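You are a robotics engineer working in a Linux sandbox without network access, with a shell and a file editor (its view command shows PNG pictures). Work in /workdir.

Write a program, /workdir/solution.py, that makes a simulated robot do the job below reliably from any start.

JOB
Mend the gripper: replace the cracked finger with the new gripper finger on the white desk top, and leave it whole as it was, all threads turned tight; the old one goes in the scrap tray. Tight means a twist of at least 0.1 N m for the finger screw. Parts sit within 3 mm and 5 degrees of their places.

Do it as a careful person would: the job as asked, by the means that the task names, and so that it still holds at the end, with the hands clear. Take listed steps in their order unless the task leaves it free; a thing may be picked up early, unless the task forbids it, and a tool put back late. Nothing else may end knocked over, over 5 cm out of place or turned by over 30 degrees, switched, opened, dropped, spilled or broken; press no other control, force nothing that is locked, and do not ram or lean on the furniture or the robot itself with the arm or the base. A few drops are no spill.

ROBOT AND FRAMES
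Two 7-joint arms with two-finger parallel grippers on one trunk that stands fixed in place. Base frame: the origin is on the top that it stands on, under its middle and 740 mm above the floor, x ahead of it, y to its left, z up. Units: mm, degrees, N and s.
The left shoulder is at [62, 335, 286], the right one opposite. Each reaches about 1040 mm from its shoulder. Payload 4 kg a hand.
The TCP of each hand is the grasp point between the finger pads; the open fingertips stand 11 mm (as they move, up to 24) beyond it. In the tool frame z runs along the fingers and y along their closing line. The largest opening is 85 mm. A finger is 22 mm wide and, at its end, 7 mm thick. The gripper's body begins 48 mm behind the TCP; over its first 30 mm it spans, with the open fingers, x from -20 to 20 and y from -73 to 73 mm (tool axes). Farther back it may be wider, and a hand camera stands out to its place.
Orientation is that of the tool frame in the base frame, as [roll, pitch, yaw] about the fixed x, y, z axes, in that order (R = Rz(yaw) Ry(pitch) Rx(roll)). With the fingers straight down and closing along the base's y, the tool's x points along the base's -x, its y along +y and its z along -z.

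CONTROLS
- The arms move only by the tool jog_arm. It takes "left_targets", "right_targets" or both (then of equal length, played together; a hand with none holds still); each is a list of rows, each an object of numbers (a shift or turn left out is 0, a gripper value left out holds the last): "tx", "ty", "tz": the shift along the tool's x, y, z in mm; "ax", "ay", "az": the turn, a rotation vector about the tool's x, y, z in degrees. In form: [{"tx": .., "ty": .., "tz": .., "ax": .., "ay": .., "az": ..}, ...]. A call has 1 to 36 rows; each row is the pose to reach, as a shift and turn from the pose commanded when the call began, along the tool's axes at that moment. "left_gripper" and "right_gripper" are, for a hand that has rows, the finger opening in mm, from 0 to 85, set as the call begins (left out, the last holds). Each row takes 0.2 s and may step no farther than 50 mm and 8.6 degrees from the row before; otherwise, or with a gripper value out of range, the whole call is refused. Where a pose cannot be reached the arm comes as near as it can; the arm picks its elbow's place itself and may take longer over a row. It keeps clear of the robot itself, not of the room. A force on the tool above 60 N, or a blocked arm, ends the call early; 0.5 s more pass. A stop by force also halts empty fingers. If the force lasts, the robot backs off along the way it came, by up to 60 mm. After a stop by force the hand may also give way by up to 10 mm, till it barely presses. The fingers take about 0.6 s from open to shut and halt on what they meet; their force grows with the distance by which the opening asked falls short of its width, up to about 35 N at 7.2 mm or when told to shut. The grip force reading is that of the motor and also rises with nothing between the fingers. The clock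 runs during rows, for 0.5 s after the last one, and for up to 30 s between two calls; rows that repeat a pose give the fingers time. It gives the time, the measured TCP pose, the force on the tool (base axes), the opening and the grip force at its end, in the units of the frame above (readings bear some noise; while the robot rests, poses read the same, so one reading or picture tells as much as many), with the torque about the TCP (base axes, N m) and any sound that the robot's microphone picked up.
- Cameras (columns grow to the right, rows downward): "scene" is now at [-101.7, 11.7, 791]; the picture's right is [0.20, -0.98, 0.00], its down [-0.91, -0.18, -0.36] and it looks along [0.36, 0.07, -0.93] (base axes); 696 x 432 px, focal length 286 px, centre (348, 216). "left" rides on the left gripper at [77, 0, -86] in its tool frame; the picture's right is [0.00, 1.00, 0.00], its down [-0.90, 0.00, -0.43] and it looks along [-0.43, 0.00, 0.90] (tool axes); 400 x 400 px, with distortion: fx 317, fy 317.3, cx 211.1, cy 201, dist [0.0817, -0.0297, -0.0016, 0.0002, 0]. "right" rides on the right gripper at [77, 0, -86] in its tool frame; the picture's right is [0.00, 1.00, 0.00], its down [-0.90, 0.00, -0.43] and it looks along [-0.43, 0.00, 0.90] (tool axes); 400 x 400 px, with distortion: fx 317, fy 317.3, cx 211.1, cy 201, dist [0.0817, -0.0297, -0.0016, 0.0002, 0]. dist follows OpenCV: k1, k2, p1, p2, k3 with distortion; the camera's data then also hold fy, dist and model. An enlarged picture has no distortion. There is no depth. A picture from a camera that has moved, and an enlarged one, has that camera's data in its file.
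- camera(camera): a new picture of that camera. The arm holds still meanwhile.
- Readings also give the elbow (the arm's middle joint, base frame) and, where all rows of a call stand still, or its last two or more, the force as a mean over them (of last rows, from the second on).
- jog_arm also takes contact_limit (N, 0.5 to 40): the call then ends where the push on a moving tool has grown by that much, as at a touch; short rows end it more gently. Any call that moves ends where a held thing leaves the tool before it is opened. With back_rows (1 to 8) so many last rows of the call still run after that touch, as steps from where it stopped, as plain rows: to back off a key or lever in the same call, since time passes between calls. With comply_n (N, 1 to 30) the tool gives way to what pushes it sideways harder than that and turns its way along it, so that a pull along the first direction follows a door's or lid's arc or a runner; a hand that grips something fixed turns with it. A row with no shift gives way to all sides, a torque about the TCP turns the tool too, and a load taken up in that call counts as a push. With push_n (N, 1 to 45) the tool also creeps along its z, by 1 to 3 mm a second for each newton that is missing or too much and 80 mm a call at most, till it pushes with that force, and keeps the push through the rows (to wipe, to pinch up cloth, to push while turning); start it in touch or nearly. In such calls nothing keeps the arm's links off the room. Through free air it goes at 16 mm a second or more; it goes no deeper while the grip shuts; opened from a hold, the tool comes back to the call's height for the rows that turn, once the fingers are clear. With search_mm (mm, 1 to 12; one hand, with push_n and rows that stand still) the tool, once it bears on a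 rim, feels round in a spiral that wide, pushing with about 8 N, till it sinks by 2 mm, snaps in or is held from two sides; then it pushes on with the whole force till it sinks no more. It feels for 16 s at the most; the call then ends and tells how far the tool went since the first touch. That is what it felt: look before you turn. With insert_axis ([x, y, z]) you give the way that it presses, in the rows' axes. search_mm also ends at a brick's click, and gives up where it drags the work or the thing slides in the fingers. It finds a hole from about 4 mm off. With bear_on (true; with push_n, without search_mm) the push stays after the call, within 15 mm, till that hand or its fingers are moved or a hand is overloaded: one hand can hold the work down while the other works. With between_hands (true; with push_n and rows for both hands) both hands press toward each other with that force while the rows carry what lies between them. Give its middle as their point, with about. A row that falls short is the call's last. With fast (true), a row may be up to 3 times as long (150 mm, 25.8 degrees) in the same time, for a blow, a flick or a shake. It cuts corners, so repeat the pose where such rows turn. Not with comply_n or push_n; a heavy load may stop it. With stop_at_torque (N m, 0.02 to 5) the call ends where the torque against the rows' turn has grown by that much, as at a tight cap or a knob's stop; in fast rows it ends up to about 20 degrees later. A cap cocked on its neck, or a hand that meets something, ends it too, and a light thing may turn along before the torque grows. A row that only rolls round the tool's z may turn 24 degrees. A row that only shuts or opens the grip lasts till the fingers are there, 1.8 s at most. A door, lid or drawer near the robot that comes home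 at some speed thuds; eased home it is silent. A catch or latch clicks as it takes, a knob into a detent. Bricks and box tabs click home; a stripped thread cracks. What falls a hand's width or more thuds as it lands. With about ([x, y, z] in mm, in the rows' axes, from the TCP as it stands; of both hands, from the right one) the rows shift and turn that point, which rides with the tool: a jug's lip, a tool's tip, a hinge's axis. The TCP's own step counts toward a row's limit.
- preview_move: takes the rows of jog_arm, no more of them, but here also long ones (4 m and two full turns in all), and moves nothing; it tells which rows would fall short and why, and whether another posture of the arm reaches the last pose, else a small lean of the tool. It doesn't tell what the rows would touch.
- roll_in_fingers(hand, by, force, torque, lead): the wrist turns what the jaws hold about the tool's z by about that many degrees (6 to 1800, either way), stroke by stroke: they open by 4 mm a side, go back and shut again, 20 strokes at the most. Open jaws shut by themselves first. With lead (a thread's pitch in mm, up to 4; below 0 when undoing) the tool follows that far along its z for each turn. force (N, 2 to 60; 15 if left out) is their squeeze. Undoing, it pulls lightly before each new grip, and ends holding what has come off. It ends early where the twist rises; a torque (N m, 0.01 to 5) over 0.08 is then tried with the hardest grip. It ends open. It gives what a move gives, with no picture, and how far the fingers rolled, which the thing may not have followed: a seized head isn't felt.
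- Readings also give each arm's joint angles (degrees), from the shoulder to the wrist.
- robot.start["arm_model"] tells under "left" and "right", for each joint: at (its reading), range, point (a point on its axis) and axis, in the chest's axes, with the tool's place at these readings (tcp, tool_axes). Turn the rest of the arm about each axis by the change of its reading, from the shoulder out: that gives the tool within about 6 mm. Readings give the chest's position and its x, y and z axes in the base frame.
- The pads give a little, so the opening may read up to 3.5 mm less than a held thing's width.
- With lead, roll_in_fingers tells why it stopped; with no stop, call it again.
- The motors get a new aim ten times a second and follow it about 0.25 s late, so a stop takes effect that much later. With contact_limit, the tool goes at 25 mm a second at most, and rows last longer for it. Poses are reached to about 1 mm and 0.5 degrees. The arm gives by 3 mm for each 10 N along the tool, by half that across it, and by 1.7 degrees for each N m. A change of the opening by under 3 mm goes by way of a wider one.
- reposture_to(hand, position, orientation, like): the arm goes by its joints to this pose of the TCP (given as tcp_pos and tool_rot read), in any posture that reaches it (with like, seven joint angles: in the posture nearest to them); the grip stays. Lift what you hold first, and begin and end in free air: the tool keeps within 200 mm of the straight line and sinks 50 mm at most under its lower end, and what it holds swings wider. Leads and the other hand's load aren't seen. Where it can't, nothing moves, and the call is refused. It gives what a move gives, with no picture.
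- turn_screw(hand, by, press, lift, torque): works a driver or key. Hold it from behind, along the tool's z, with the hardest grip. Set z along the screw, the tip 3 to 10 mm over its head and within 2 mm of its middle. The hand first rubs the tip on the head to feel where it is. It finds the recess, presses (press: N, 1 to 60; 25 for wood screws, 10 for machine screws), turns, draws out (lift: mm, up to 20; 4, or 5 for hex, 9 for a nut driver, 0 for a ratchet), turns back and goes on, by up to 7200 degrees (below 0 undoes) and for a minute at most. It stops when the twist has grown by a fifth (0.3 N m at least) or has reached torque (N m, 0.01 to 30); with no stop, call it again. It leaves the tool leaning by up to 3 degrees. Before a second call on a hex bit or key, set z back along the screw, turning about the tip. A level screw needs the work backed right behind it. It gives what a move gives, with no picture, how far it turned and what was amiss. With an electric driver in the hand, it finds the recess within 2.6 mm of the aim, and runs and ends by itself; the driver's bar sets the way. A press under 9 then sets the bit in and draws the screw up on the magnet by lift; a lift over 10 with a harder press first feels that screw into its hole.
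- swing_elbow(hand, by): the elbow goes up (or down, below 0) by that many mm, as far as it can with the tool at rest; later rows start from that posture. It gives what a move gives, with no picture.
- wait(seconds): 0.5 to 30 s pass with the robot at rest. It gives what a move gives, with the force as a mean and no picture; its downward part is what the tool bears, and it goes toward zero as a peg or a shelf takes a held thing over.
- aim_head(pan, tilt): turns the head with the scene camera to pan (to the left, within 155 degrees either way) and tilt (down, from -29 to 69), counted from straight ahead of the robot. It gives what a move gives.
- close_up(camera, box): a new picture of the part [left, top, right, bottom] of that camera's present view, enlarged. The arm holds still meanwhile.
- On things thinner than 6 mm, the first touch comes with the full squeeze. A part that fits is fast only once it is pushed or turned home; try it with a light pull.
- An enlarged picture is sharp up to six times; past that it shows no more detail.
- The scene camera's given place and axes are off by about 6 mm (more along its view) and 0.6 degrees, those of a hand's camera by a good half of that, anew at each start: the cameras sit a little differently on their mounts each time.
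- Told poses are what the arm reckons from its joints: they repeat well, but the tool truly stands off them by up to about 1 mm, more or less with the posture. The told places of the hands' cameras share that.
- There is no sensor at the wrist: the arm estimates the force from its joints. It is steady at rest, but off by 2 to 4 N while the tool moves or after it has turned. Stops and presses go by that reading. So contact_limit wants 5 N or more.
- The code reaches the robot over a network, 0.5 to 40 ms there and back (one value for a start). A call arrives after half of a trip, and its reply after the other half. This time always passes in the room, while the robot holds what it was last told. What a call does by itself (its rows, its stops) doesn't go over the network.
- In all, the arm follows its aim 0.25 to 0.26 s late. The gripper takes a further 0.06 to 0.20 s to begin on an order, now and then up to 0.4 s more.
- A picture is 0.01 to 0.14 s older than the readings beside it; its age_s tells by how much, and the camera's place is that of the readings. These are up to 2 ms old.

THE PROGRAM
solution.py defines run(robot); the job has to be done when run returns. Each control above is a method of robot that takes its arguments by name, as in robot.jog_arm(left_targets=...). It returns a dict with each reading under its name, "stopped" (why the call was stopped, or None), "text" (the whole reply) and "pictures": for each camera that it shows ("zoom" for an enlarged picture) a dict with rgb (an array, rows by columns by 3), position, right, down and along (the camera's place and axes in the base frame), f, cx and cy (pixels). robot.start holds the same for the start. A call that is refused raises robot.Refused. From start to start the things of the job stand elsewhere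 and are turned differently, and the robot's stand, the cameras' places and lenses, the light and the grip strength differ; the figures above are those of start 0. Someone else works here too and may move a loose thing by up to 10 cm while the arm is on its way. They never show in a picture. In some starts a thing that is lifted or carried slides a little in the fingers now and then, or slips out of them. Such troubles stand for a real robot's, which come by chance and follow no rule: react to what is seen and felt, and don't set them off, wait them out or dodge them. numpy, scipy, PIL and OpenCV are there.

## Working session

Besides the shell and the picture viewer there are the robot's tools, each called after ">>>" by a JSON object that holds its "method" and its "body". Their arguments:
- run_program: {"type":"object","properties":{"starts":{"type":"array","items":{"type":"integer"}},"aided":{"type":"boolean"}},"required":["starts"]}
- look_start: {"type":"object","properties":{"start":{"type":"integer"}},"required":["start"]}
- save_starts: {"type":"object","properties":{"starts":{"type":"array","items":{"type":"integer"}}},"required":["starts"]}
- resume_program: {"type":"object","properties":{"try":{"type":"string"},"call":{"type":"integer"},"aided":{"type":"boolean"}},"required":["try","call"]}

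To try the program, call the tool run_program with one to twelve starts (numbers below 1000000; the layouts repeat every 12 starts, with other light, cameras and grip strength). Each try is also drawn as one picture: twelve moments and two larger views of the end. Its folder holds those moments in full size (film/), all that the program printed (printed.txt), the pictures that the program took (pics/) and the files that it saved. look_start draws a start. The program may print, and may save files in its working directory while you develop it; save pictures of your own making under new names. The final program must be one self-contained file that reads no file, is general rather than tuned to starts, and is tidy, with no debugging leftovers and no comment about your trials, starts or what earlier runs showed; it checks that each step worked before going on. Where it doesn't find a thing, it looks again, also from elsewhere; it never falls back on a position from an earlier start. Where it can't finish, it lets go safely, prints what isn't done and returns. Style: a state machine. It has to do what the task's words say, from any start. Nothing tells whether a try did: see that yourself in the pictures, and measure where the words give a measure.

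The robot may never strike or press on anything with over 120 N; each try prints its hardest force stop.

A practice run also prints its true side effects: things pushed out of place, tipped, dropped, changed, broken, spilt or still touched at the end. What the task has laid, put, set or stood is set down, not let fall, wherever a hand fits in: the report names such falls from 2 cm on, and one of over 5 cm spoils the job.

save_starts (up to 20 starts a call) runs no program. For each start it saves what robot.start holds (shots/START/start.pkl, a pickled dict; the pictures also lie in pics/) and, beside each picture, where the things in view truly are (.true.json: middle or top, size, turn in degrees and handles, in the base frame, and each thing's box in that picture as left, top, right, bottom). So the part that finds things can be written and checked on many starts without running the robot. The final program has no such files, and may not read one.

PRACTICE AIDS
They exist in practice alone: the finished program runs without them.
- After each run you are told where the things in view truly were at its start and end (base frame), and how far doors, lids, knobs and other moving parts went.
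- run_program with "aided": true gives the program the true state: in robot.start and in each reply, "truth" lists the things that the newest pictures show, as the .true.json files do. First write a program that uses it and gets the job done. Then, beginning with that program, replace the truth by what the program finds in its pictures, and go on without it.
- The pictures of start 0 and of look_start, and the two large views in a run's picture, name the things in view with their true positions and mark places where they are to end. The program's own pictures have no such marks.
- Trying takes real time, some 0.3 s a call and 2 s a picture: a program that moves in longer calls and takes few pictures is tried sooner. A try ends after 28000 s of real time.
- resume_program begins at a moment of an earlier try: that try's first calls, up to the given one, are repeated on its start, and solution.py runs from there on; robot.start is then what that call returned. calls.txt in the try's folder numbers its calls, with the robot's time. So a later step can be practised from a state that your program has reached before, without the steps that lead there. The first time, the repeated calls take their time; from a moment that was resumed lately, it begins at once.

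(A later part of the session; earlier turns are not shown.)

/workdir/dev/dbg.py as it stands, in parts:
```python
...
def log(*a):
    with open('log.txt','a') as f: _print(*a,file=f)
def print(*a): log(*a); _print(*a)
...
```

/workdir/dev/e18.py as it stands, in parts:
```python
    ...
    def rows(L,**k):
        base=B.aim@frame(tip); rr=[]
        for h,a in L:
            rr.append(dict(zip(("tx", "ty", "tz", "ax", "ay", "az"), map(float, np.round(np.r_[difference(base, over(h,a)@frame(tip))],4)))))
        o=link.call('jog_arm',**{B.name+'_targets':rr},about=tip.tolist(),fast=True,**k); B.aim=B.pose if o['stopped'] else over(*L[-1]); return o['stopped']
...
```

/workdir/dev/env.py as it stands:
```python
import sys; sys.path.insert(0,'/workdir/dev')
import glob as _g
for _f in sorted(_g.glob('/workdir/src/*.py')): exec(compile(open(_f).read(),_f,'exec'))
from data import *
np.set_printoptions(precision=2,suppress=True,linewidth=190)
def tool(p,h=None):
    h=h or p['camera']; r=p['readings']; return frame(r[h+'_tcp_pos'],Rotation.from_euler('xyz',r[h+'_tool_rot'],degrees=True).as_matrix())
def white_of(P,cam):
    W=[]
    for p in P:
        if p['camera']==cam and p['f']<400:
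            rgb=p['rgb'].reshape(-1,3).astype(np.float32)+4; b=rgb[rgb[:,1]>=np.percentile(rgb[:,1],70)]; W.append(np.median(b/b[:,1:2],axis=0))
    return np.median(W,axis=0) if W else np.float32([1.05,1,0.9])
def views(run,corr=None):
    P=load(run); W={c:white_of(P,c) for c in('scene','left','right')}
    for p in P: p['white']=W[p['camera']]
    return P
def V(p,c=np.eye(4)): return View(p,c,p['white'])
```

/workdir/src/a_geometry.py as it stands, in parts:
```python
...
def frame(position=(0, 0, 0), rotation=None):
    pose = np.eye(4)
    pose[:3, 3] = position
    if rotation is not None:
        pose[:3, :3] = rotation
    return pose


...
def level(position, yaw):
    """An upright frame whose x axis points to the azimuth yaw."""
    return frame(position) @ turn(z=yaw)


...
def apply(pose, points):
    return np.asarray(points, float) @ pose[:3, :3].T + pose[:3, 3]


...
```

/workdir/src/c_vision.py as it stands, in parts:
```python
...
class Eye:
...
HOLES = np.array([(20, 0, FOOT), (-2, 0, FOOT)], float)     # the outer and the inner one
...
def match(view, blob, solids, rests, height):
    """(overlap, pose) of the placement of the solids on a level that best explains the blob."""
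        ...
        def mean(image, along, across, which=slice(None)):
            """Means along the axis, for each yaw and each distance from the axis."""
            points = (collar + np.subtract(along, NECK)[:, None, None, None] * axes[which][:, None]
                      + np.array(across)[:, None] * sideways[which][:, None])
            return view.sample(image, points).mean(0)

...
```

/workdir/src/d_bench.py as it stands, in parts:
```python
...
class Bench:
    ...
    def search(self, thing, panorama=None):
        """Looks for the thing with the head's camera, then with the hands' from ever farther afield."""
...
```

```bash
cd /workdir && for s in 37 43 47; do echo $s; grep -E "STROKE|AIM|TIP" runs/038_start$s/log.txt | awk '{if($1=="STROKE") printf "%s ",$3; else print "\n"$0}'; echo; done; sed -n '/^TIP/,$p' runs/038_start47/log.txt | cut -c1-200 | sed -n '1,12p;60,100p'; tail -22 runs/038_start39/log.txt | cut -c1-200
```

```text
37

TIP [  0.66   1.2  155.89] azimuth -9.99364045157921

AIM 0 [ 0.27 -0.33  0.  ]
0.90 1.50 1.60 1.60 1.80 2.10 2.21 2.50 2.80 3.00 3.21 3.30 3.61 3.81 4.11 4.41 4.70 4.91 5.10 5.01 5.01 
43

TIP [  1.42   0.84 155.89] azimuth 10.179463582517599

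AIM 0 [ 0.08 -0.22  0.  ]
1.30 1.60 1.80 2.00 2.10 2.60 2.80 3.00 3.20 3.40 3.50 3.90 4.20 4.40 4.40 4.60 4.70 5.40 5.20 5.20 5.20 
AIM 1 [0.46 0.03 0.  ]
0.60 1.20 1.30 1.80 1.90 2.10 2.60 2.90 3.00 3.41 3.40 3.70 3.90 4.10 4.50 4.60 4.90 5.00 5.20 5.20 
47

TIP [  2.05   0.73 155.59] azimuth -9.923857001539872

AIM 0 [ 0.36 -0.92  0.  ]
1.30 1.40 1.60 2.10 2.30 2.50 2.70 2.80 3.10 3.50 3.80 4.00 4.20 4.50 4.80 4.90 5.30 5.60 5.30 8.40 5.50 
AIM 1 [ 0.42 -1.21  0.  ]
1.00 1.30 1.70 1.70 4.90 2.30 2.70 2.90 
TIP [  2.05   0.73 155.59] azimuth -9.923857001539872
  72 jog_a t 142.7 l [103.7, 77.9, 269.4] [-179.6, 0.7, -9.9] F [0.0, 0.3, -1.7] op 33.2 40.3 q [72, -4, -7, 117, -1, 67, -68]   
  73 jog_a t 143.4 l [110.3, 88.9, 272.7] [179.9, 0.7, -10.0] F [0.8, 1.1, 0.8] op 33.2 39.9 q [70, -6, -6, 118, -1, 67, -66]   
  74 close_up left t None
AIM 0 [ 0.36 -0.92  0.  ]
  75 jog_a t 146.3 l [110.9, 88.1, 239.6] [180.0, 0.8, -59.0] F [-0.3, 0.0, 8.7] op 33.2 40.2 q [71, -3, -6, 123, -1, 61, -18]   
  76 jog_a t 149.2 l [111.9, 89.6, 238.9] [-179.7, 1.0, 39.2] F [0.1, 3.7, 6.3] op 33.2 40.6 q [64, -4, -12, 124, -2, 60, -114]   
STROKE h 1.30 stop None torque [-0.14 -0.01 -0.12]
  77 jog_a t 153.0 l [110.8, 88.4, 238.8] [179.9, 0.8, -58.8] F [-0.2, 0.7, 4.9] op 33.2 39.9 q [67, -3, -10, 123, -1, 61, -18]   
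  78 jog_a t 155.9 l [111.5, 89.3, 239.0] [-179.7, 0.9, 38.8] F [-0.6, 1.8, 6.1] op 33.2 39.9 q [60, -3, -16, 123, -2, 60, -113]   
STROKE h 1.40 stop None torque [ 0.   -0.15 -0.03]
  79 jog_a t 159.6 l [111.2, 88.1, 240.1] [179.8, 0.8, -58.6] F [-2.1, 0.8, 6.7] op 32.8 39.7 q [63, -3, -14, 122, -1, 61, -17]   
  111 jog_a t 266.3 l [111.3, 88.0, 243.8] [179.7, 0.6, -58.9] F [-1.3, 1.1, 8.6] op 32.8 39.7 q [51, -3, -24, 122, -2, 62, -16]   
  112 jog_a t 269.2 l [111.4, 89.2, 242.9] [-179.9, 0.7, 38.8] F [-0.4, 1.7, 6.3] op 32.8 38.8 q [45, -4, -30, 122, -3, 61, -112]   
STROKE h 5.30 stop None torque [-0.19 -0.06 -0.1 ]
  113 jog_a t 272.9 l [111.1, 88.5, 246.0] [-179.9, 1.0, -58.8] F [-0.9, 3.5, 12.8] op 32.8 39.9 q [50, -3, -26, 121, -2, 62, -16]   
  114 jog_a t 275.8 l [111.3, 88.9, 246.0] [-179.3, 0.9, 38.9] F [-2.1, 4.4, 13.6] op 32.8 40.0 q [43, -4, -31, 122, -3, 62, -111]   
STROKE h 8.40 stop None torque [ 0.09 -0.1  -0.02]
  115 jog_a t 279.6 l [110.9, 88.3, 243.8] [179.8, 0.5, -58.7] F [-0.6, 1.2, 8.3] op 32.8 39.5 q [48, -3, -27, 122, -2, 62, -16]   
  116 jog_a t 282.5 l [111.3, 89.4, 243.1] [180.0, 0.7, 39.1] F [-1.2, 2.4, 3.7] op 32.8 39.5 q [49, -4, -26, 123, -3, 61, -113]   
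STROKE h 5.50 stop None torque [-0.13 -0.26 -0.13]
  117 jog_a t 283.2 l [110.8, 89.2, 273.5] [179.7, 0.9, 39.1] F [-0.5, 0.1, -0.9] op 32.8 39.3 q [49, -6, -25, 118, -4, 67, -111]   
  118 jog_a t 283.9 l [110.8, 89.0, 273.4] [179.7, 0.9, 39.1] F [-0.5, 0.1, -1.0] op 32.8 39.4 q [49, -6, -25, 118, -4, 67, -111]   
  119 jog_a t 285.7 l [110.3, 66.4, 272.4] [-179.9, 0.9, -9.9] F [0.2, 1.3, -1.5] op 32.8 39.4 q [52, -2, -25, 115, -2, 67, -66]   
  120 close_up left t None
AIM 1 [ 0.42 -1.21  0.  ]
  121 jog_a t 288.7 l [111.5, 66.1, 239.7] [179.6, 0.6, -59.0] F [-2.2, 0.9, 6.7] op 32.8 39.4 q [52, 1, -26, 120, 0, 60, -19]   
  122 jog_a t 291.6 l [111.8, 67.6, 238.6] [-179.9, 0.7, 38.8] F [1.3, 2.5, 7.1] op 32.8 40.2 q [52, 0, -26, 120, -1, 60, -116]   
STROKE h 1.00 stop None torque [-0.13  0.08 -0.07]
  123 jog_a t 295.3 l [111.3, 65.9, 238.6] [179.7, 0.6, -58.7] F [-1.8, 1.2, 4.7] op 32.8 39.3 q [51, 1, -27, 120, 0, 60, -20]   
  124 jog_a t 298.2 l [112.0, 67.8, 238.9] [-179.8, 0.8, 38.9] F [0.5, 1.9, 5.3] op 32.8 39.2 q [50, 0, -27, 120, -1, 60, -116]   
STROKE h 1.30 stop None torque [ 0.04 -0.22 -0.12]
  125 jog_a t 301.9 l [110.8, 66.4, 238.9] [179.8, 0.4, -58.8] F [-0.5, 0.2, 5.3] op 32.8 39.4 q [50, 1, -28, 120, 0, 60, -20]   
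  126 jog_a t 304.9 l [112.2, 67.2, 239.3] [-179.6, 0.7, 38.9] F [-2.1, 0.9, 9.5] op 32.8 39.2 q [50, 0, -28, 120, -1, 60, -116]   
STROKE h 1.70 stop None torque [ 0.06 -0.22 -0.09]
  127 jog_a t 308.6 l [111.4, 65.7, 240.2] [179.8, 0.7, -58.9] F [-2.6, 0.5, 6.0] op 32.8 40.1 q [49, 1, -29, 119, 0, 61, -20]   
  128 jog_a t 311.5 l [112.0, 67.3, 239.3] [-179.7, 0.7, 38.9] F [-0.3, 3.0, 5.6] op 32.8 39.0 q [49, 0, -28, 120, -1, 60, -116]   
STROKE h 1.70 stop None torque [ 0.04  0.03 -0.06]
  129 jog_a t 315.2 l [111.3, 66.2, 242.4] [-179.8, 1.0, -59.0] F [-0.3, 2.6, 12.3] op 32.8 39.5 q [49, 1, -30, 119, 0, 62, -20]   
  130 jog_a t 318.2 l [111.4, 67.0, 242.5] [-179.2, 0.8, 38.9] F [-2.2, 4.1, 14.4] op 32.8 39.6 q [48, 0, -29, 119, -1, 61, -116]   
STROKE h 4.90 stop None torque [ 0.28  0.06 -0.14]
  131 jog_a t 321.9 l [111.2, 66.6, 241.3] [179.7, 0.3, -58.9] F [-1.5, -1.7, 2.0] op 32.8 39.2 q [48, 0, -30, 119, 0, 60, -19]   
  132 jog_a t 324.8 l [111.6, 67.8, 239.9] [-179.9, 0.7, 39.2] F [-0.7, 2.6, 1.1] op 32.8 39.3 q [48, 0, -30, 120, -1, 60, -116]   
STROKE h 2.30 stop None torque [-0.16 -0.25 -0.03]
  133 jog_a t 328.6 l [111.4, 65.9, 239.7] [179.7, 0.6, -58.8] F [-1.4, -0.3, 4.6] op 32.8 39.4 q [48, 1, -31, 119, 0, 60, -19]   
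  134 jog_a t 331.5 l [111.8, 67.0, 240.3] [-179.7, 0.6, 38.9] F [-1.3, 2.5, 6.7] op 32.8 39.2 q [48, 0, -30, 120, -1, 60, -116]   
STROKE h 2.70 stop None torque [-0.24 -0.18 -0.08]
  135 jog_a t 335.2 l [111.0, 65.2, 241.0] [179.9, 0.6, -59.1] F [-0.8, 2.0, 8.1] op 32.8 39.4 q [47, 1, -31, 119, 0, 61, -20]   
  136 jog_a t 338.1 l [112.3, 66.8, 240.5] [-179.4, 0.6, 38.9] F [-0.3, 2.1, 3.8] op 32.8 39.4 q [47, 0, -30, 120, -1, 60, -116]   
STROKE h 2.90 stop None torque [ 0.06 -0.16 -0.01]
  137 jog_a t 338.8 l [112.0, 66.3, 270.8] [-179.5, 0.8, 39.0] F [-1.1, 0.8, -2.3] op 32.8 39.6 q [46, -2, -30, 115, -2, 66, -114]   
undo_screws: the screw does not come up
Traceback (most recent call last):
Traceback (most recent call last):
  File "solution.py", line 1575, in run
    try: job.run()
         ~~~~~~~^^
  File "solution.py", line 1240, in run
    self.state = getattr(self, self.state)()
                 ~~~~~~~~~~~~~~~~~~~~~~~~~^^
  File "solution.py", line 1565, in g
    return f(self)
  File "solution.py", line 1307, in undo_screws
    self.driver.measure()
    ~~~~~~~~~~~~~~~~~~~^^
  File "solution.py", line 1583, in g
    r=f(self,*a,**k)
  File "solution.py", line 1129, in measure
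    self.sight = self.sight_tip(best)
                 ~~~~~~~~~~~~~~^^^^^^
  File "solution.py", line 1121, in sight_tip
    raise Trouble("the screwdriver's tip cannot be made out")
<run_path>.Trouble: the screwdriver's tip cannot be made out

end call 55 t 99.2
```

```bash
cd /workdir && cat > dev/t1.py <<'EOF'
exec(open('/workdir/dev/env.py').read())
import re,sys
def calls(run):
    out=[]
    for l in open(f'/workdir/runs/{run}/log.txt'):
        m=re.match(r'\s+(\d+) (\w+) t ([\d.]+) (\w) (\[.*?\]) (\[.*?\]) F (\[.*?\])',l)
        if m: out.append(('call',int(m[1]),frame(eval(m[5]),Rotation.from_euler('xyz',eval(m[6]),degrees=True).as_matrix()),np.array(eval(m[7])),m[4]))
        elif l.startswith(('TIP','AIM','STROKE','CAL')): out.append((l.split()[0],l))
    return out
def vec(l): return np.array(re.search(r'\[(.*?)\]',l)[1].split(),float)
for run in sys.argv[1:]:
    C=calls(run); seats={}; tip=None; place=None; rows=[]
    def flush():
        if rows:
            R=np.array(rows); print('  start: mean',R[:,:2].mean(0),'sd',R[:,:2].std(0),' end: mean',R[:,3:5].mean(0),'sd',R[:,3:5].std(0))
            for r in R:
                if r[2]-r[5]>1.6 or r[5]>np.median(R[:,5])+3 or 1 in (len(R)<12,): print('     ',r)
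        rows.clear()
    for i,c in enumerate(C):
        if c[0]=='CAL' and 'None' not in c[1]: seats[c[1].split()[1][0]]=level(vec(c[1]),float(c[1].split('yaw')[1].split()[0]))
        if c[0]=='TIP': tip=vec(c[1]); h=C[i-1][4]
        if c[0]=='AIM': flush(); place=apply(seats[h],HOLES[int(c[1].split()[1])]+vec(c[1])); print(run,c[1].strip(),place)
        if c[0]=='STROKE': rows.append(np.r_[apply(C[i-2][2],tip)-place,apply(C[i-1][2],tip)-place])
    flush()
EOF
python3 dev/t1.py 038_start37 038_start43 038_start47
```

```text
038_start37 AIM 0 [ 0.27 -0.33  0.  ] [188.67 -89.47  82.  ]
  start: mean [ 0.54 -0.43] sd [0.23 0.5 ]  end: mean [ 1.91 -0.06] sd [0.41 0.26]
038_start43 AIM 0 [ 0.08 -0.22  0.  ] [ 139.65 -139.48   82.  ]
  start: mean [0.05 0.98] sd [0.27 0.26]  end: mean [0.48 0.74] sd [0.25 0.32]
038_start43 AIM 1 [0.46 0.03 0.  ] [ 139.82 -117.86   82.  ]
  start: mean [0.29 0.69] sd [0.17 0.33]  end: mean [0.85 1.43] sd [0.25 0.21]
038_start47 AIM 0 [ 0.36 -0.92  0.  ] [111.38  89.46  82.  ]
  start: mean [-1.26 -2.09] sd [0.12 0.43]  end: mean [ 0.12 -0.2 ] sd [0.34 0.18]
      [-1.02 -0.63  8.4  -1.13  0.1   8.4 ]
038_start47 AIM 1 [ 0.42 -1.21  0.  ] [111.71  67.52  82.  ]
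  start: mean [-1.35 -2.54] sd [0.2  0.66]  end: mean [0.15 0.06] sd [0.56 0.22]
      [-1.55 -2.72  2.11  0.49 -0.19  1.  ]
      [-1.51 -2.78  1.    0.31  0.06  1.29]
      [-1.5  -2.61  1.3   0.38  0.05  1.7 ]
      [-1.33 -2.61  2.6   0.35 -0.06  1.69]
      [-0.92 -0.85  4.8  -1.31  0.52  4.9 ]
      [-1.2  -2.78  3.71  0.29  0.02  2.3 ]
      [-1.42 -2.78  2.1   0.36 -0.19  2.7 ]
      [-1.36 -3.2   3.4   0.35  0.24  2.9 ]
```

```bash
cd /workdir; ls; ls src dev; wc -l src/*; cat src/a_geometry.py
```

```text
__pycache__
dev
mont.py
pics
runs
shots
solution.py
src
start0
dev:
data.py
dbg.py
e1.py
e10.py
e11.py
e12.py
e13.py
e14.py
e15.py
e16.py
e17.py
e18.py
e19.py
e2.py
e20.py
e21.py
e3.py
e4.py
e5.py
e6.py
e7.py
e8.py
e9.py
env.py
g1.py
g2.py
g3.py
k1.py
k2.py
lib.py
mk.sh
mkdev.sh
p1.py
p2.py
rec.py
res.py
snap.py
spy.py
sub.py
t1.py
v1.py
v2.py
v3.py
v4.py
v4.sh

src:
a_geometry.py
b_motion.py
c_vision.py
d_bench.py
e_driver.py
f_job.py
  109 src/a_geometry.py
  367 src/b_motion.py
  293 src/c_vision.py
  166 src/d_bench.py
  267 src/e_driver.py
  306 src/f_job.py
 1508 total
import itertools
from collections import Counter, namedtuple

import cv2
import numpy as np
from scipy import ndimage
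from scipy.optimize import least_squares, minimize
from scipy.sparse.csgraph import dijkstra
from scipy.spatial.transform import Rotation


class Trouble(Exception):
    """A step did not work; the state machine decides what follows."""


class Refusal(Trouble):
    """The robot refused a call, and nothing moved."""


class Slip(Trouble):
    """The held thing has left the fingers."""

    def __init__(self, thing, hand):
        super().__init__(f"the {thing} slipped out of the {hand.name} hand")
        self.thing, self.hand = thing, hand


# ---------------------------------------------------------------- geometry
# Poses are 4x4 matrices in the base frame; lengths in mm, angles in degrees.

def frame(position=(0, 0, 0), rotation=None):
    pose = np.eye(4)
    pose[:3, 3] = position
    if rotation is not None:
        pose[:3, :3] = rotation
    return pose


def shift(x=0.0, y=0.0, z=0.0):
    return frame((x, y, z))


def turn(x=0.0, y=0.0, z=0.0):
    return frame(rotation=Rotation.from_rotvec([x, y, z], degrees=True).as_matrix())


def level(position, yaw):
    """An upright frame whose x axis points to the azimuth yaw."""
    return frame(position) @ turn(z=yaw)


def downward(position, azimuth):
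    """A tool pose with the fingers straight down and the camera toward azimuth."""
    return level(position, azimuth) @ turn(x=180)


def raised(pose, by):
    return shift(z=by) @ pose


def inverse(pose):
    return np.linalg.inv(pose)


def apply(pose, points):
    return np.asarray(points, float) @ pose[:3, :3].T + pose[:3, 3]


def difference(start, end):
    """Shift and rotation vector from start to end, in the axes of start."""
    step = inverse(start) @ end
    return step[:3, 3], Rotation.from_matrix(step[:3, :3]).as_rotvec(degrees=True)


def between(start, end, share):
    offset, spin = difference(start, end)
    return start @ frame(offset * share) @ turn(*spin * share)


def norm(vector):
    return np.linalg.norm(vector, axis=-1)


def unit(vector):
    return vector / np.maximum(norm(vector), 1e-9)[..., None]


def heading(vector):
    return float(np.degrees(np.arctan2(vector[1], vector[0])))


def wrap(angle):
    return (angle + 180) % 360 - 180


def distance(first, second):
    """How far two poses stand apart, a degree counting as a millimetre."""
    offset, spin = difference(first, second)
    return norm(offset) + norm(spin)


def balls_along(start, end, count, radius):
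    """Rows of (x, y, z, radius) that stand for a rod."""
    return np.c_[np.linspace(start, end, count), np.full(count, radius)]


def moved_balls(pose, balls):
    return np.c_[apply(pose, balls[:, :3]), balls[:, 3]]
```

```bash
cd /workdir; cat src/b_motion.py
```

```text
# ---------------------------------------------------------------- the arms and the room

UPPER_ARM, FOREARM, WRIST_TO_TCP = 421.0, 314.4, 310.0
JOINT_SIGNS = {"left": (-1, 1, 1, 1, 1, 1, 1), "right": (1, 1, -1, 1, -1, 1, -1)}
SWIVELS = np.radians([0, -10, 10, -22, 22, -36, 36, -52, 52])
FINGERTIP = 24.0            # how far the nearly shut fingertips stand beyond the TCP
LOW_ROOM = 275.0            # below this height, unknown things may stand around the work
SHOULDER_ROOM = 405.0       # the robot itself takes up this much to each side
NOTHING = np.zeros((0, 4))
HAND_BALLS = np.vstack([
    balls_along((0, 0, -310), (0, 0, -190), 4, 46), balls_along((0, 0, -160), (0, 0, -100), 3, 41),
    balls_along((56, -24, -142), (56, 24, -142), 2, 28), [[88, 0, -93, 23], [-34, 0, -98, 25]],
    balls_along((0, -18, -60), (0, 18, -60), 2, 22), balls_along((0, -56, -76), (0, 56, -76), 2, 15)])
MAST_BALLS = balls_along((0, 0, 113), (-150, 0, 790), 24, 22)
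MAST_BOXES = [(level((0, 0, 25), 0), (48, 48, 25)), (level((0, 0, 72), 0), (34, 34, 23)),
              (level((-6, 0, 105), 0), (84, 26, 10))]


def spin_matrices(axis, angles):
    cos, sin = np.cos(angles), np.sin(angles)
    first, second = (0, 1) if axis == 2 else (2, 0)
    matrices = np.zeros(angles.shape + (3, 3))
    matrices[..., axis, axis] = 1
    matrices[..., first, first] = matrices[..., second, second] = cos
    matrices[..., second, first], matrices[..., first, second] = sin, -sin
    return matrices


def zyz_branches(matrices):
    """Both sets of z-y-z angles of each rotation, stacked on the last axis but one."""
    middle = np.arccos(np.clip(matrices[..., 2, 2], -1, 1))
    first = np.arctan2(matrices[..., 1, 2], matrices[..., 0, 2])
    last = np.arctan2(matrices[..., 2, 1], -matrices[..., 2, 0])
    return np.stack([np.stack([first, middle, last], -1),
                     np.stack([first + np.pi, -middle, last + np.pi], -1)], -2)


class Arm:
    """Shoulder-elbow-wrist model of an arm, close enough to choose postures and paths."""

    def __init__(self, name, start):
        model = start["arm_model"][name]
        self.shoulder = np.array(start["chest position"]) + (*model["point"][0][:2], 0)
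        self.limits = np.array(model["range"], float)
        self.signs = np.array(JOINT_SIGNS[name])
        self.column = balls_along((*self.shoulder[:2], 20), self.shoulder, 8, 52)
        self.upright = balls_along(self.shoulder, self.shoulder + (0, 0, UPPER_ARM), 10, 52)    # when parked

    def postures(self, poses):
        """Joint angles [pose, option, 7] for each elbow place and branch; NaN out of reach."""
        rotations = poses[:, None, :3, :3]
        line = poses[:, None, :3, 3] - WRIST_TO_TCP * rotations[..., 2] - self.shoulder
        length, along = norm(line)[..., None], unit(line)
        ahead = (UPPER_ARM ** 2 - FOREARM ** 2 + length ** 2) / (2 * length)
        radius = np.sqrt(np.maximum(UPPER_ARM ** 2 - ahead ** 2, 1.0))
        up = unit((0, 0, 1) - along * along[..., 2:])
        aside = np.cos(SWIVELS)[:, None] * up + np.sin(SWIVELS)[:, None] * np.cross(along, up)
        elbow = ahead * along + radius * aside
        upper, fore = unit(elbow), unit(line - elbow)
        hinge = unit(np.cross(upper, fore))
        at_elbow = np.stack([np.cross(hinge, upper), hinge, upper], -1)
        bend = np.arccos(np.clip((upper * fore).sum(-1), -1, 1))
        at_wrist = at_elbow @ spin_matrices(1, bend)
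        joints = np.empty(bend.shape + (2, 2, 7))
        joints[..., :3] = zyz_branches(at_elbow)[..., :, None, :]
        joints[..., 3] = bend[..., None, None]
        joints[..., 4:] = zyz_branches(at_wrist.swapaxes(-1, -2) @ (rotations * (-1, -1, 1)))[..., None, :, :]
        joints = wrap(np.degrees(joints) * self.signs).reshape(len(poses), -1, 7)
        joints[np.abs(ahead[:, 0, 0]) >= UPPER_ARM] = np.nan
        return joints

    def skeleton(self, joints):
        """Elbow, wrist, TCP and tool axes at these joint angles."""
        angles = np.radians(joints * self.signs)
        chain = list(itertools.accumulate(
            (spin_matrices(2 - i % 2, angles[..., i]) for i in range(7)), np.matmul))
        elbow = self.shoulder + UPPER_ARM * chain[2][..., 2]
        wrist = elbow + FOREARM * chain[4][..., 2]
        return elbow, wrist, wrist + WRIST_TO_TCP * chain[6][..., 2], chain[6] * (-1, -1, 1)

    def balls(self, joints, tool_balls):
        """Centres [..., n, 3] and radii of the balls that stand for the moving arm and its tool."""
        elbow, wrist, tcp, axes = self.skeleton(joints)
        links = [self.shoulder + (elbow - self.shoulder) * s for s in (0.45, 0.65, 0.85, 1)]
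        links += [elbow + (wrist - elbow) * s for s in (0.2, 0.4, 0.6, 0.8)]
        tool = tcp[..., None, :] + tool_balls[:, :3] @ axes.swapaxes(-1, -2)
        return np.concatenate([np.stack(links, -2), tool], -2), np.r_[[50] * 8, tool_balls[:, 3]]

    def strain(self, joints):
        """A cost that grows toward the ends of the joints' ranges."""
        share = (joints - self.limits.mean(1)) / (np.diff(self.limits)[:, 0] / 2)
        within = ((joints > self.limits[:, 0] + 4) & (joints < self.limits[:, 1] - 4)).all(-1)
        return np.where(within, 3 * (share ** 10).sum(-1) + 0.5 * (share[..., [2, 4]] ** 2).sum(-1), np.inf)


class Room:
    """What the arms must keep off: the desk, the mast, the known things and all unknown ground."""

    def __init__(self):
        self.things = {}        # name -> list of (pose, half sizes)
        self.sides = np.array([-SHOULDER_ROOM, SHOULDER_ROOM])      # beyond these, a wall may stand

    def free_ground(self):
        """Half planes (normals, offsets) of the outline of the desk area that the work takes up."""
        corners = [apply(pose, np.array(half) * (sx, sy, 0))[:2] for boxes in self.things.values()
                   for pose, half in boxes for sx in (-1, 1) for sy in (-1, 1)]
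        angles = np.radians(np.arange(0, 360, 15))
        normals = np.c_[np.cos(angles), np.sin(angles)]
        return normals, (np.array(corners) @ normals.T).max(0) if corners else np.full(len(normals), -1e4)

    def clearance(self, centres, radii, balls, ignore=()):
        """The least gap between each set of balls and the room."""
        normals, offsets = self.free_ground()
        height = centres[..., 2]
        outside = (centres[..., :2] @ normals.T - offsets).max(-1)
        gap = np.minimum(np.maximum(height - LOW_ROOM, 0.9 * (95 + 0.45 * height - outside)), height + 25)
        gap = np.minimum(gap, np.minimum(centres[..., 1] - self.sides[0], self.sides[1] - centres[..., 1]))
        known = [box for name, boxes in self.things.items() if name not in ignore for box in boxes]
        for pose, half in MAST_BOXES + known:
            local = np.abs(apply(inverse(pose), centres)) - half
            gap = np.minimum(gap, norm(np.maximum(local, 0)))
        squares = (centres ** 2).sum(-1)[..., None] - 2 * centres @ balls[:, :3].T + (balls[:, :3] ** 2).sum(-1)
        gap = np.minimum(gap, (np.sqrt(np.maximum(squares, 0)) - balls[:, 3]).min(-1))
        return (gap - radii).min(-1)


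class Link:
    """The robot's controls, with the newest readings."""

    def __init__(self, robot):
        self.robot = robot
        self.readings = dict(robot.start)

    def call(self, control, **arguments):
        try:
            reply = getattr(self.robot, control)(**arguments)
        except self.robot.Refused as refusal:
            raise Refusal(f"{control} was refused: {refusal}") from None
        self.readings.update(reply)
        return reply


class Hand:
    """One arm with its gripper: straight moves, touches and checked travel."""

    def __init__(self, name, link, room):
        self.name, self.link, self.room = name, link, room
        self.arm = Arm(name, link.robot.start)
        side = np.sign(self.arm.shoulder[1])
        self.parkings = [level((*self.arm.shoulder[:2], 430), side * outward) @ downward((reach, 0, 0), 0)
                         for outward, reach in ((-7, 320), (0, 240), (30, 260), (60, 250), (90, 240))]
        self.home = self.parkings[0]
        self.other = None
        self.held, self.load = None, NOTHING        # the held thing's name, and its balls in the tool frame
        self.aim = self.pose                        # the pose last commanded

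    def reading(self, what):
        return np.array(self.link.readings[f"{self.name}_{what}"], float)

    @property
    def pose(self):
        axes = Rotation.from_euler("xyz", self.reading("tool_rot"), degrees=True).as_matrix()
        return frame(self.reading("tcp_pos"), axes)

    @property
    def opening(self):
        return float(self.reading("opening"))

    @property
    def joints(self):
        return self.reading("joint angles")

    @property
    def busy(self):
        """What it costs to free this hand for other work."""
        return 5.0 if self.held else 0.0

    # planning

    def tool_balls(self, opening=None, load=None):
        half = (self.opening if opening is None else opening) / 2
        finger = [(x, half + 3, z, 5.5) for x in (-6, 6) for z in (16, 0)]
        finger += [(0, half + 18, -26, 14), (0, half / 2 + 37, -52, 14)]
        fingers = [(x, side * y, z, radius) for side in (-1, 1) for x, y, z, radius in finger]
        return np.vstack([HAND_BALLS, fingers, self.load if load is None else load])

    def body(self, joints=None, opening=None, load=None):
        """The balls of the arm and its tool in one or more postures."""
        centres, radii = self.arm.balls(self.joints if joints is None else joints, self.tool_balls(opening, load))
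        return np.c_[centres.reshape(-1, 3), np.resize(radii, centres.size // 3)]

    def clearance(self, joints, tool_balls, others, ignore=()):
        """Gap to the room and to the other arm's balls; to the own column for all but the upper arm."""
        centres, radii = self.arm.balls(joints, tool_balls)
        balls = np.vstack([MAST_BALLS, self.other.arm.column, others])
        own = norm(centres[..., 8:, None, :] - self.arm.column[:, :3]) - self.arm.column[:, 3]
        return np.minimum(self.room.clearance(centres, radii, balls, ignore), (own.min(-1) - radii[8:]).min(-1))

    def plan(self, poses, opening=None, load=None, ignore=(), others=None):
        """Cost and joint angles of the best posture for all these poses, with the other arm parked."""
        joints = self.arm.postures(np.array(poses))
        cost = self.arm.strain(joints).max(0) + np.repeat(SWIVELS ** 2 * 2, 4)
        cost[(np.abs(np.diff(joints, axis=0)) > 150).any((0, 2))] = np.inf
        usable = np.isfinite(cost)
        if usable.any():
            others = self.other.arm.upright if others is None else others
            gap = self.clearance(joints[:, usable], self.tool_balls(opening, load), others, ignore).min(0)
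            cost[usable] += np.where(gap > 2, (np.maximum(30 - gap, 0) / 14) ** 2, np.inf)
        best = int(np.argmin(cost))
        return cost[best], joints[:, best]

    # straight moves

    def check(self, stopped):
        for hand in (self, self.other):
            if hand.held and (hand.opening < 3 or hand is self and "left the tool" in (stopped or "")):
                thing, hand.held, hand.load = hand.held, None, NOTHING
                raise Slip(thing, hand)

    def play(self, poses, grip=None, **options):
        """Passes through the poses, a row each; returns why it stopped, or None."""
        for first in range(0, len(poses), 36):
            part = poses[first:first + 36]
            rows = [dict(zip(("tx", "ty", "tz", "ax", "ay", "az"), map(float, np.r_[difference(self.aim, pose)])))
                    for pose in part]
            if grip is not None:
                options[f"{self.name}_gripper"] = float(grip)
            reply = self.link.call("jog_arm", **{f"{self.name}_targets": rows}, **options)
            short = "out of reach" in reply["text"]
            self.aim = self.pose if reply["stopped"] or short else part[-1]
            self.check(reply["stopped"])
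            if short:
                raise Trouble(f"the {self.name} hand fell short of its aim")
            if reply["stopped"]:
                return reply["stopped"]
        return None

    def line(self, target, step=45.0):
        offset, spin = difference(self.aim, target)
        count = max(1, int(np.ceil(max(norm(offset) / step, norm(spin) / 8.3))))
        return [between(self.aim, target, (i + 1) / count) for i in range(count)]

    def move(self, target, grip=None, step=45.0, **options):
        """A straight move through free air."""
        stopped = self.play(self.line(target, step), grip, **options)
        if stopped:
            raise Trouble(f"the {self.name} hand was stopped: {stopped}")

    def touch(self, target, force, step=3.0):
        """Moves slowly toward the target; tells whether something was met on the way."""
        return self.play(self.line(target, step), contact_limit=force) is not None

    def press(self, target, limit=14.0):
        """Leans toward a target just inside a surface; returns by how much the hand stays short of it."""
        way = unit(target[:3, 3] - self.aim[:3, 3])
        self.touch(target, limit)
        return float((target[:3, 3] - self.pose[:3, 3]) @ way)

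    def feel(self, target):
        """Moves slowly toward the target until the hand bears on something; tells whether it does."""
        ahead = frame(2.5 * unit(target[:3, 3] - self.aim[:3, 3]))
        while self.touch(target, 6, 2.0):
            if self.press(ahead @ self.pose) > 1.4:
                return True
            if (target[:3, 3] - self.aim[:3, 3]) @ ahead[:3, 3] <= 0:
                break
        return False

    def take(self, thing, widths, load):
        """Shuts the fingers on a thing whose width lies in the given range."""
        self.play([self.aim], 0)
        if not widths[0] < self.opening < widths[1]:
            found = self.opening
            self.release(min(widths[1] + 14, 85))
            raise Trouble(f"the {self.name} hand shut to {found:.0f} mm and has not got the {thing}")
        self.held, self.load = thing, load

    def release(self, opening):
        self.held, self.load = None, NOTHING
        self.play([self.aim], opening)

    # travel by the joints

    def reposture(self, target, joints):
        """One leg by the joints; tells whether the robot agreed to it."""
        angles = Rotation.from_matrix(target[:3, :3]).as_euler("xyz", degrees=True)
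        try:
            reply = self.link.call("reposture_to", hand=self.name, position=target[:3, 3].tolist(),
                                   orientation=angles.tolist(), like=joints.tolist())
        except Refusal:
            return False
        self.aim = self.pose if reply["stopped"] else target
        self.check(reply["stopped"])
        if reply["stopped"]:
            raise Trouble(f"the {self.name} hand was stopped: {reply['stopped']}")
        return True

    def leg_cost(self, start, end, others):
        """The cost of going straight by the joints between two postures; infinite if unsafe."""
        path = np.linspace(start, end, 21)
        tcp = self.arm.skeleton(path)[2]
        if norm(tcp - np.linspace(tcp[0], tcp[-1], 21)).max() > 170 or tcp[:, 2].min() < tcp[[0, -1], 2].min() - 35:
            return np.inf
        gaps = self.clearance(path, self.tool_balls(), others)
        wanted = np.minimum(np.minimum(gaps[0] - 3 + 0.15 * norm(tcp - tcp[0]),
                                       gaps[-1] - 3 + 0.15 * norm(tcp - tcp[-1])), 35)
        lack = np.maximum(wanted - gaps, 0).max()
        return np.inf if lack > 20 else 25 + np.abs(end - start).max() + lack ** 2

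    def waypoints(self, start, goal, others):
        """Clear poses above the way between two postures, each with a posture to match."""
        wishes = [(self.home, start), (self.home, goal)]
        for share in (0, 0.5, 1):
            near = start + share * (goal - start)
            pose = frame(*self.arm.skeleton(near)[2:])
            inward = (*unit(self.home[:2, 3] - pose[:2, 3]), 0)
            wishes += [(frame(np.multiply(inward, across) + (0, 0, up)) @ pose, near)
                       for across, up in ((0, 80), (0, 170), (90, 120), (150, 260))]
        for pose, near in wishes:
            options = self.arm.postures(pose[None])[0]
            cost = self.arm.strain(options) + np.nan_to_num(norm(options - near)) / 30
            best = options[np.argmin(cost)]
            if np.isfinite(cost.min()) and self.clearance(best, self.tool_balls(), others) > 25:
                yield pose, best

    def travel(self, target, joints):
        """Goes by the joints to a pose in free air, by way of higher poses where need be."""
        others = self.other.body()
        stops = [(self.pose, self.joints), (target, joints)] + list(self.waypoints(self.joints, joints, others))
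        costs = np.zeros((len(stops), len(stops)))
        for i, k in itertools.combinations(range(len(stops)), 2):
            costs[i, k] = costs[k, i] = self.leg_cost(stops[i][1], stops[k][1], others)
        here = 0
        while here != 1:
            following = dijkstra(costs, indices=1, return_predecessors=True)[1][here]
            if following < 0:
                raise Trouble(f"no clear way for the {self.name} arm")
            if self.reposture(*stops[following]):
                here = following
            else:
                costs[here, following] = costs[following, here] = np.inf

    def gap_to(self, balls, joints=None):
        own = self.body(joints)
        return (norm(own[:, None, :3] - balls[:, :3]) - own[:, None, 3] - balls[:, 3]).min()

    def park(self, away_from):
        """Goes to the parking place that keeps best out of the way of these balls."""
        def cost(option):
            _, (effort, (joints,)) = option
            if not np.isfinite(effort):
                return np.inf
            return effort + (max(150 - self.gap_to(away_from, joints), 0) / 35) ** 2 + norm(joints - self.joints) / 200

        poses = [raised(pose, 90 if self.held else 0) for pose in self.parkings]
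        best = min(((pose, self.plan([pose], others=NOTHING)) for pose in poses), key=cost)
        if not np.isfinite(cost(best)):
            raise Trouble(f"no place to park the {self.name} arm")
        pose, (_, (joints,)) = best
        if distance(self.pose, pose) > 10:
            self.travel(pose, joints)

    def go(self, target, postures):
        """Travels to the first of the planned postures, once the other arm is out of the way of them all."""
        self.other.park(self.body(np.vstack([postures, np.linspace(self.joints, postures[0], 4)[1:]])))
        self.travel(target, postures[0])
```

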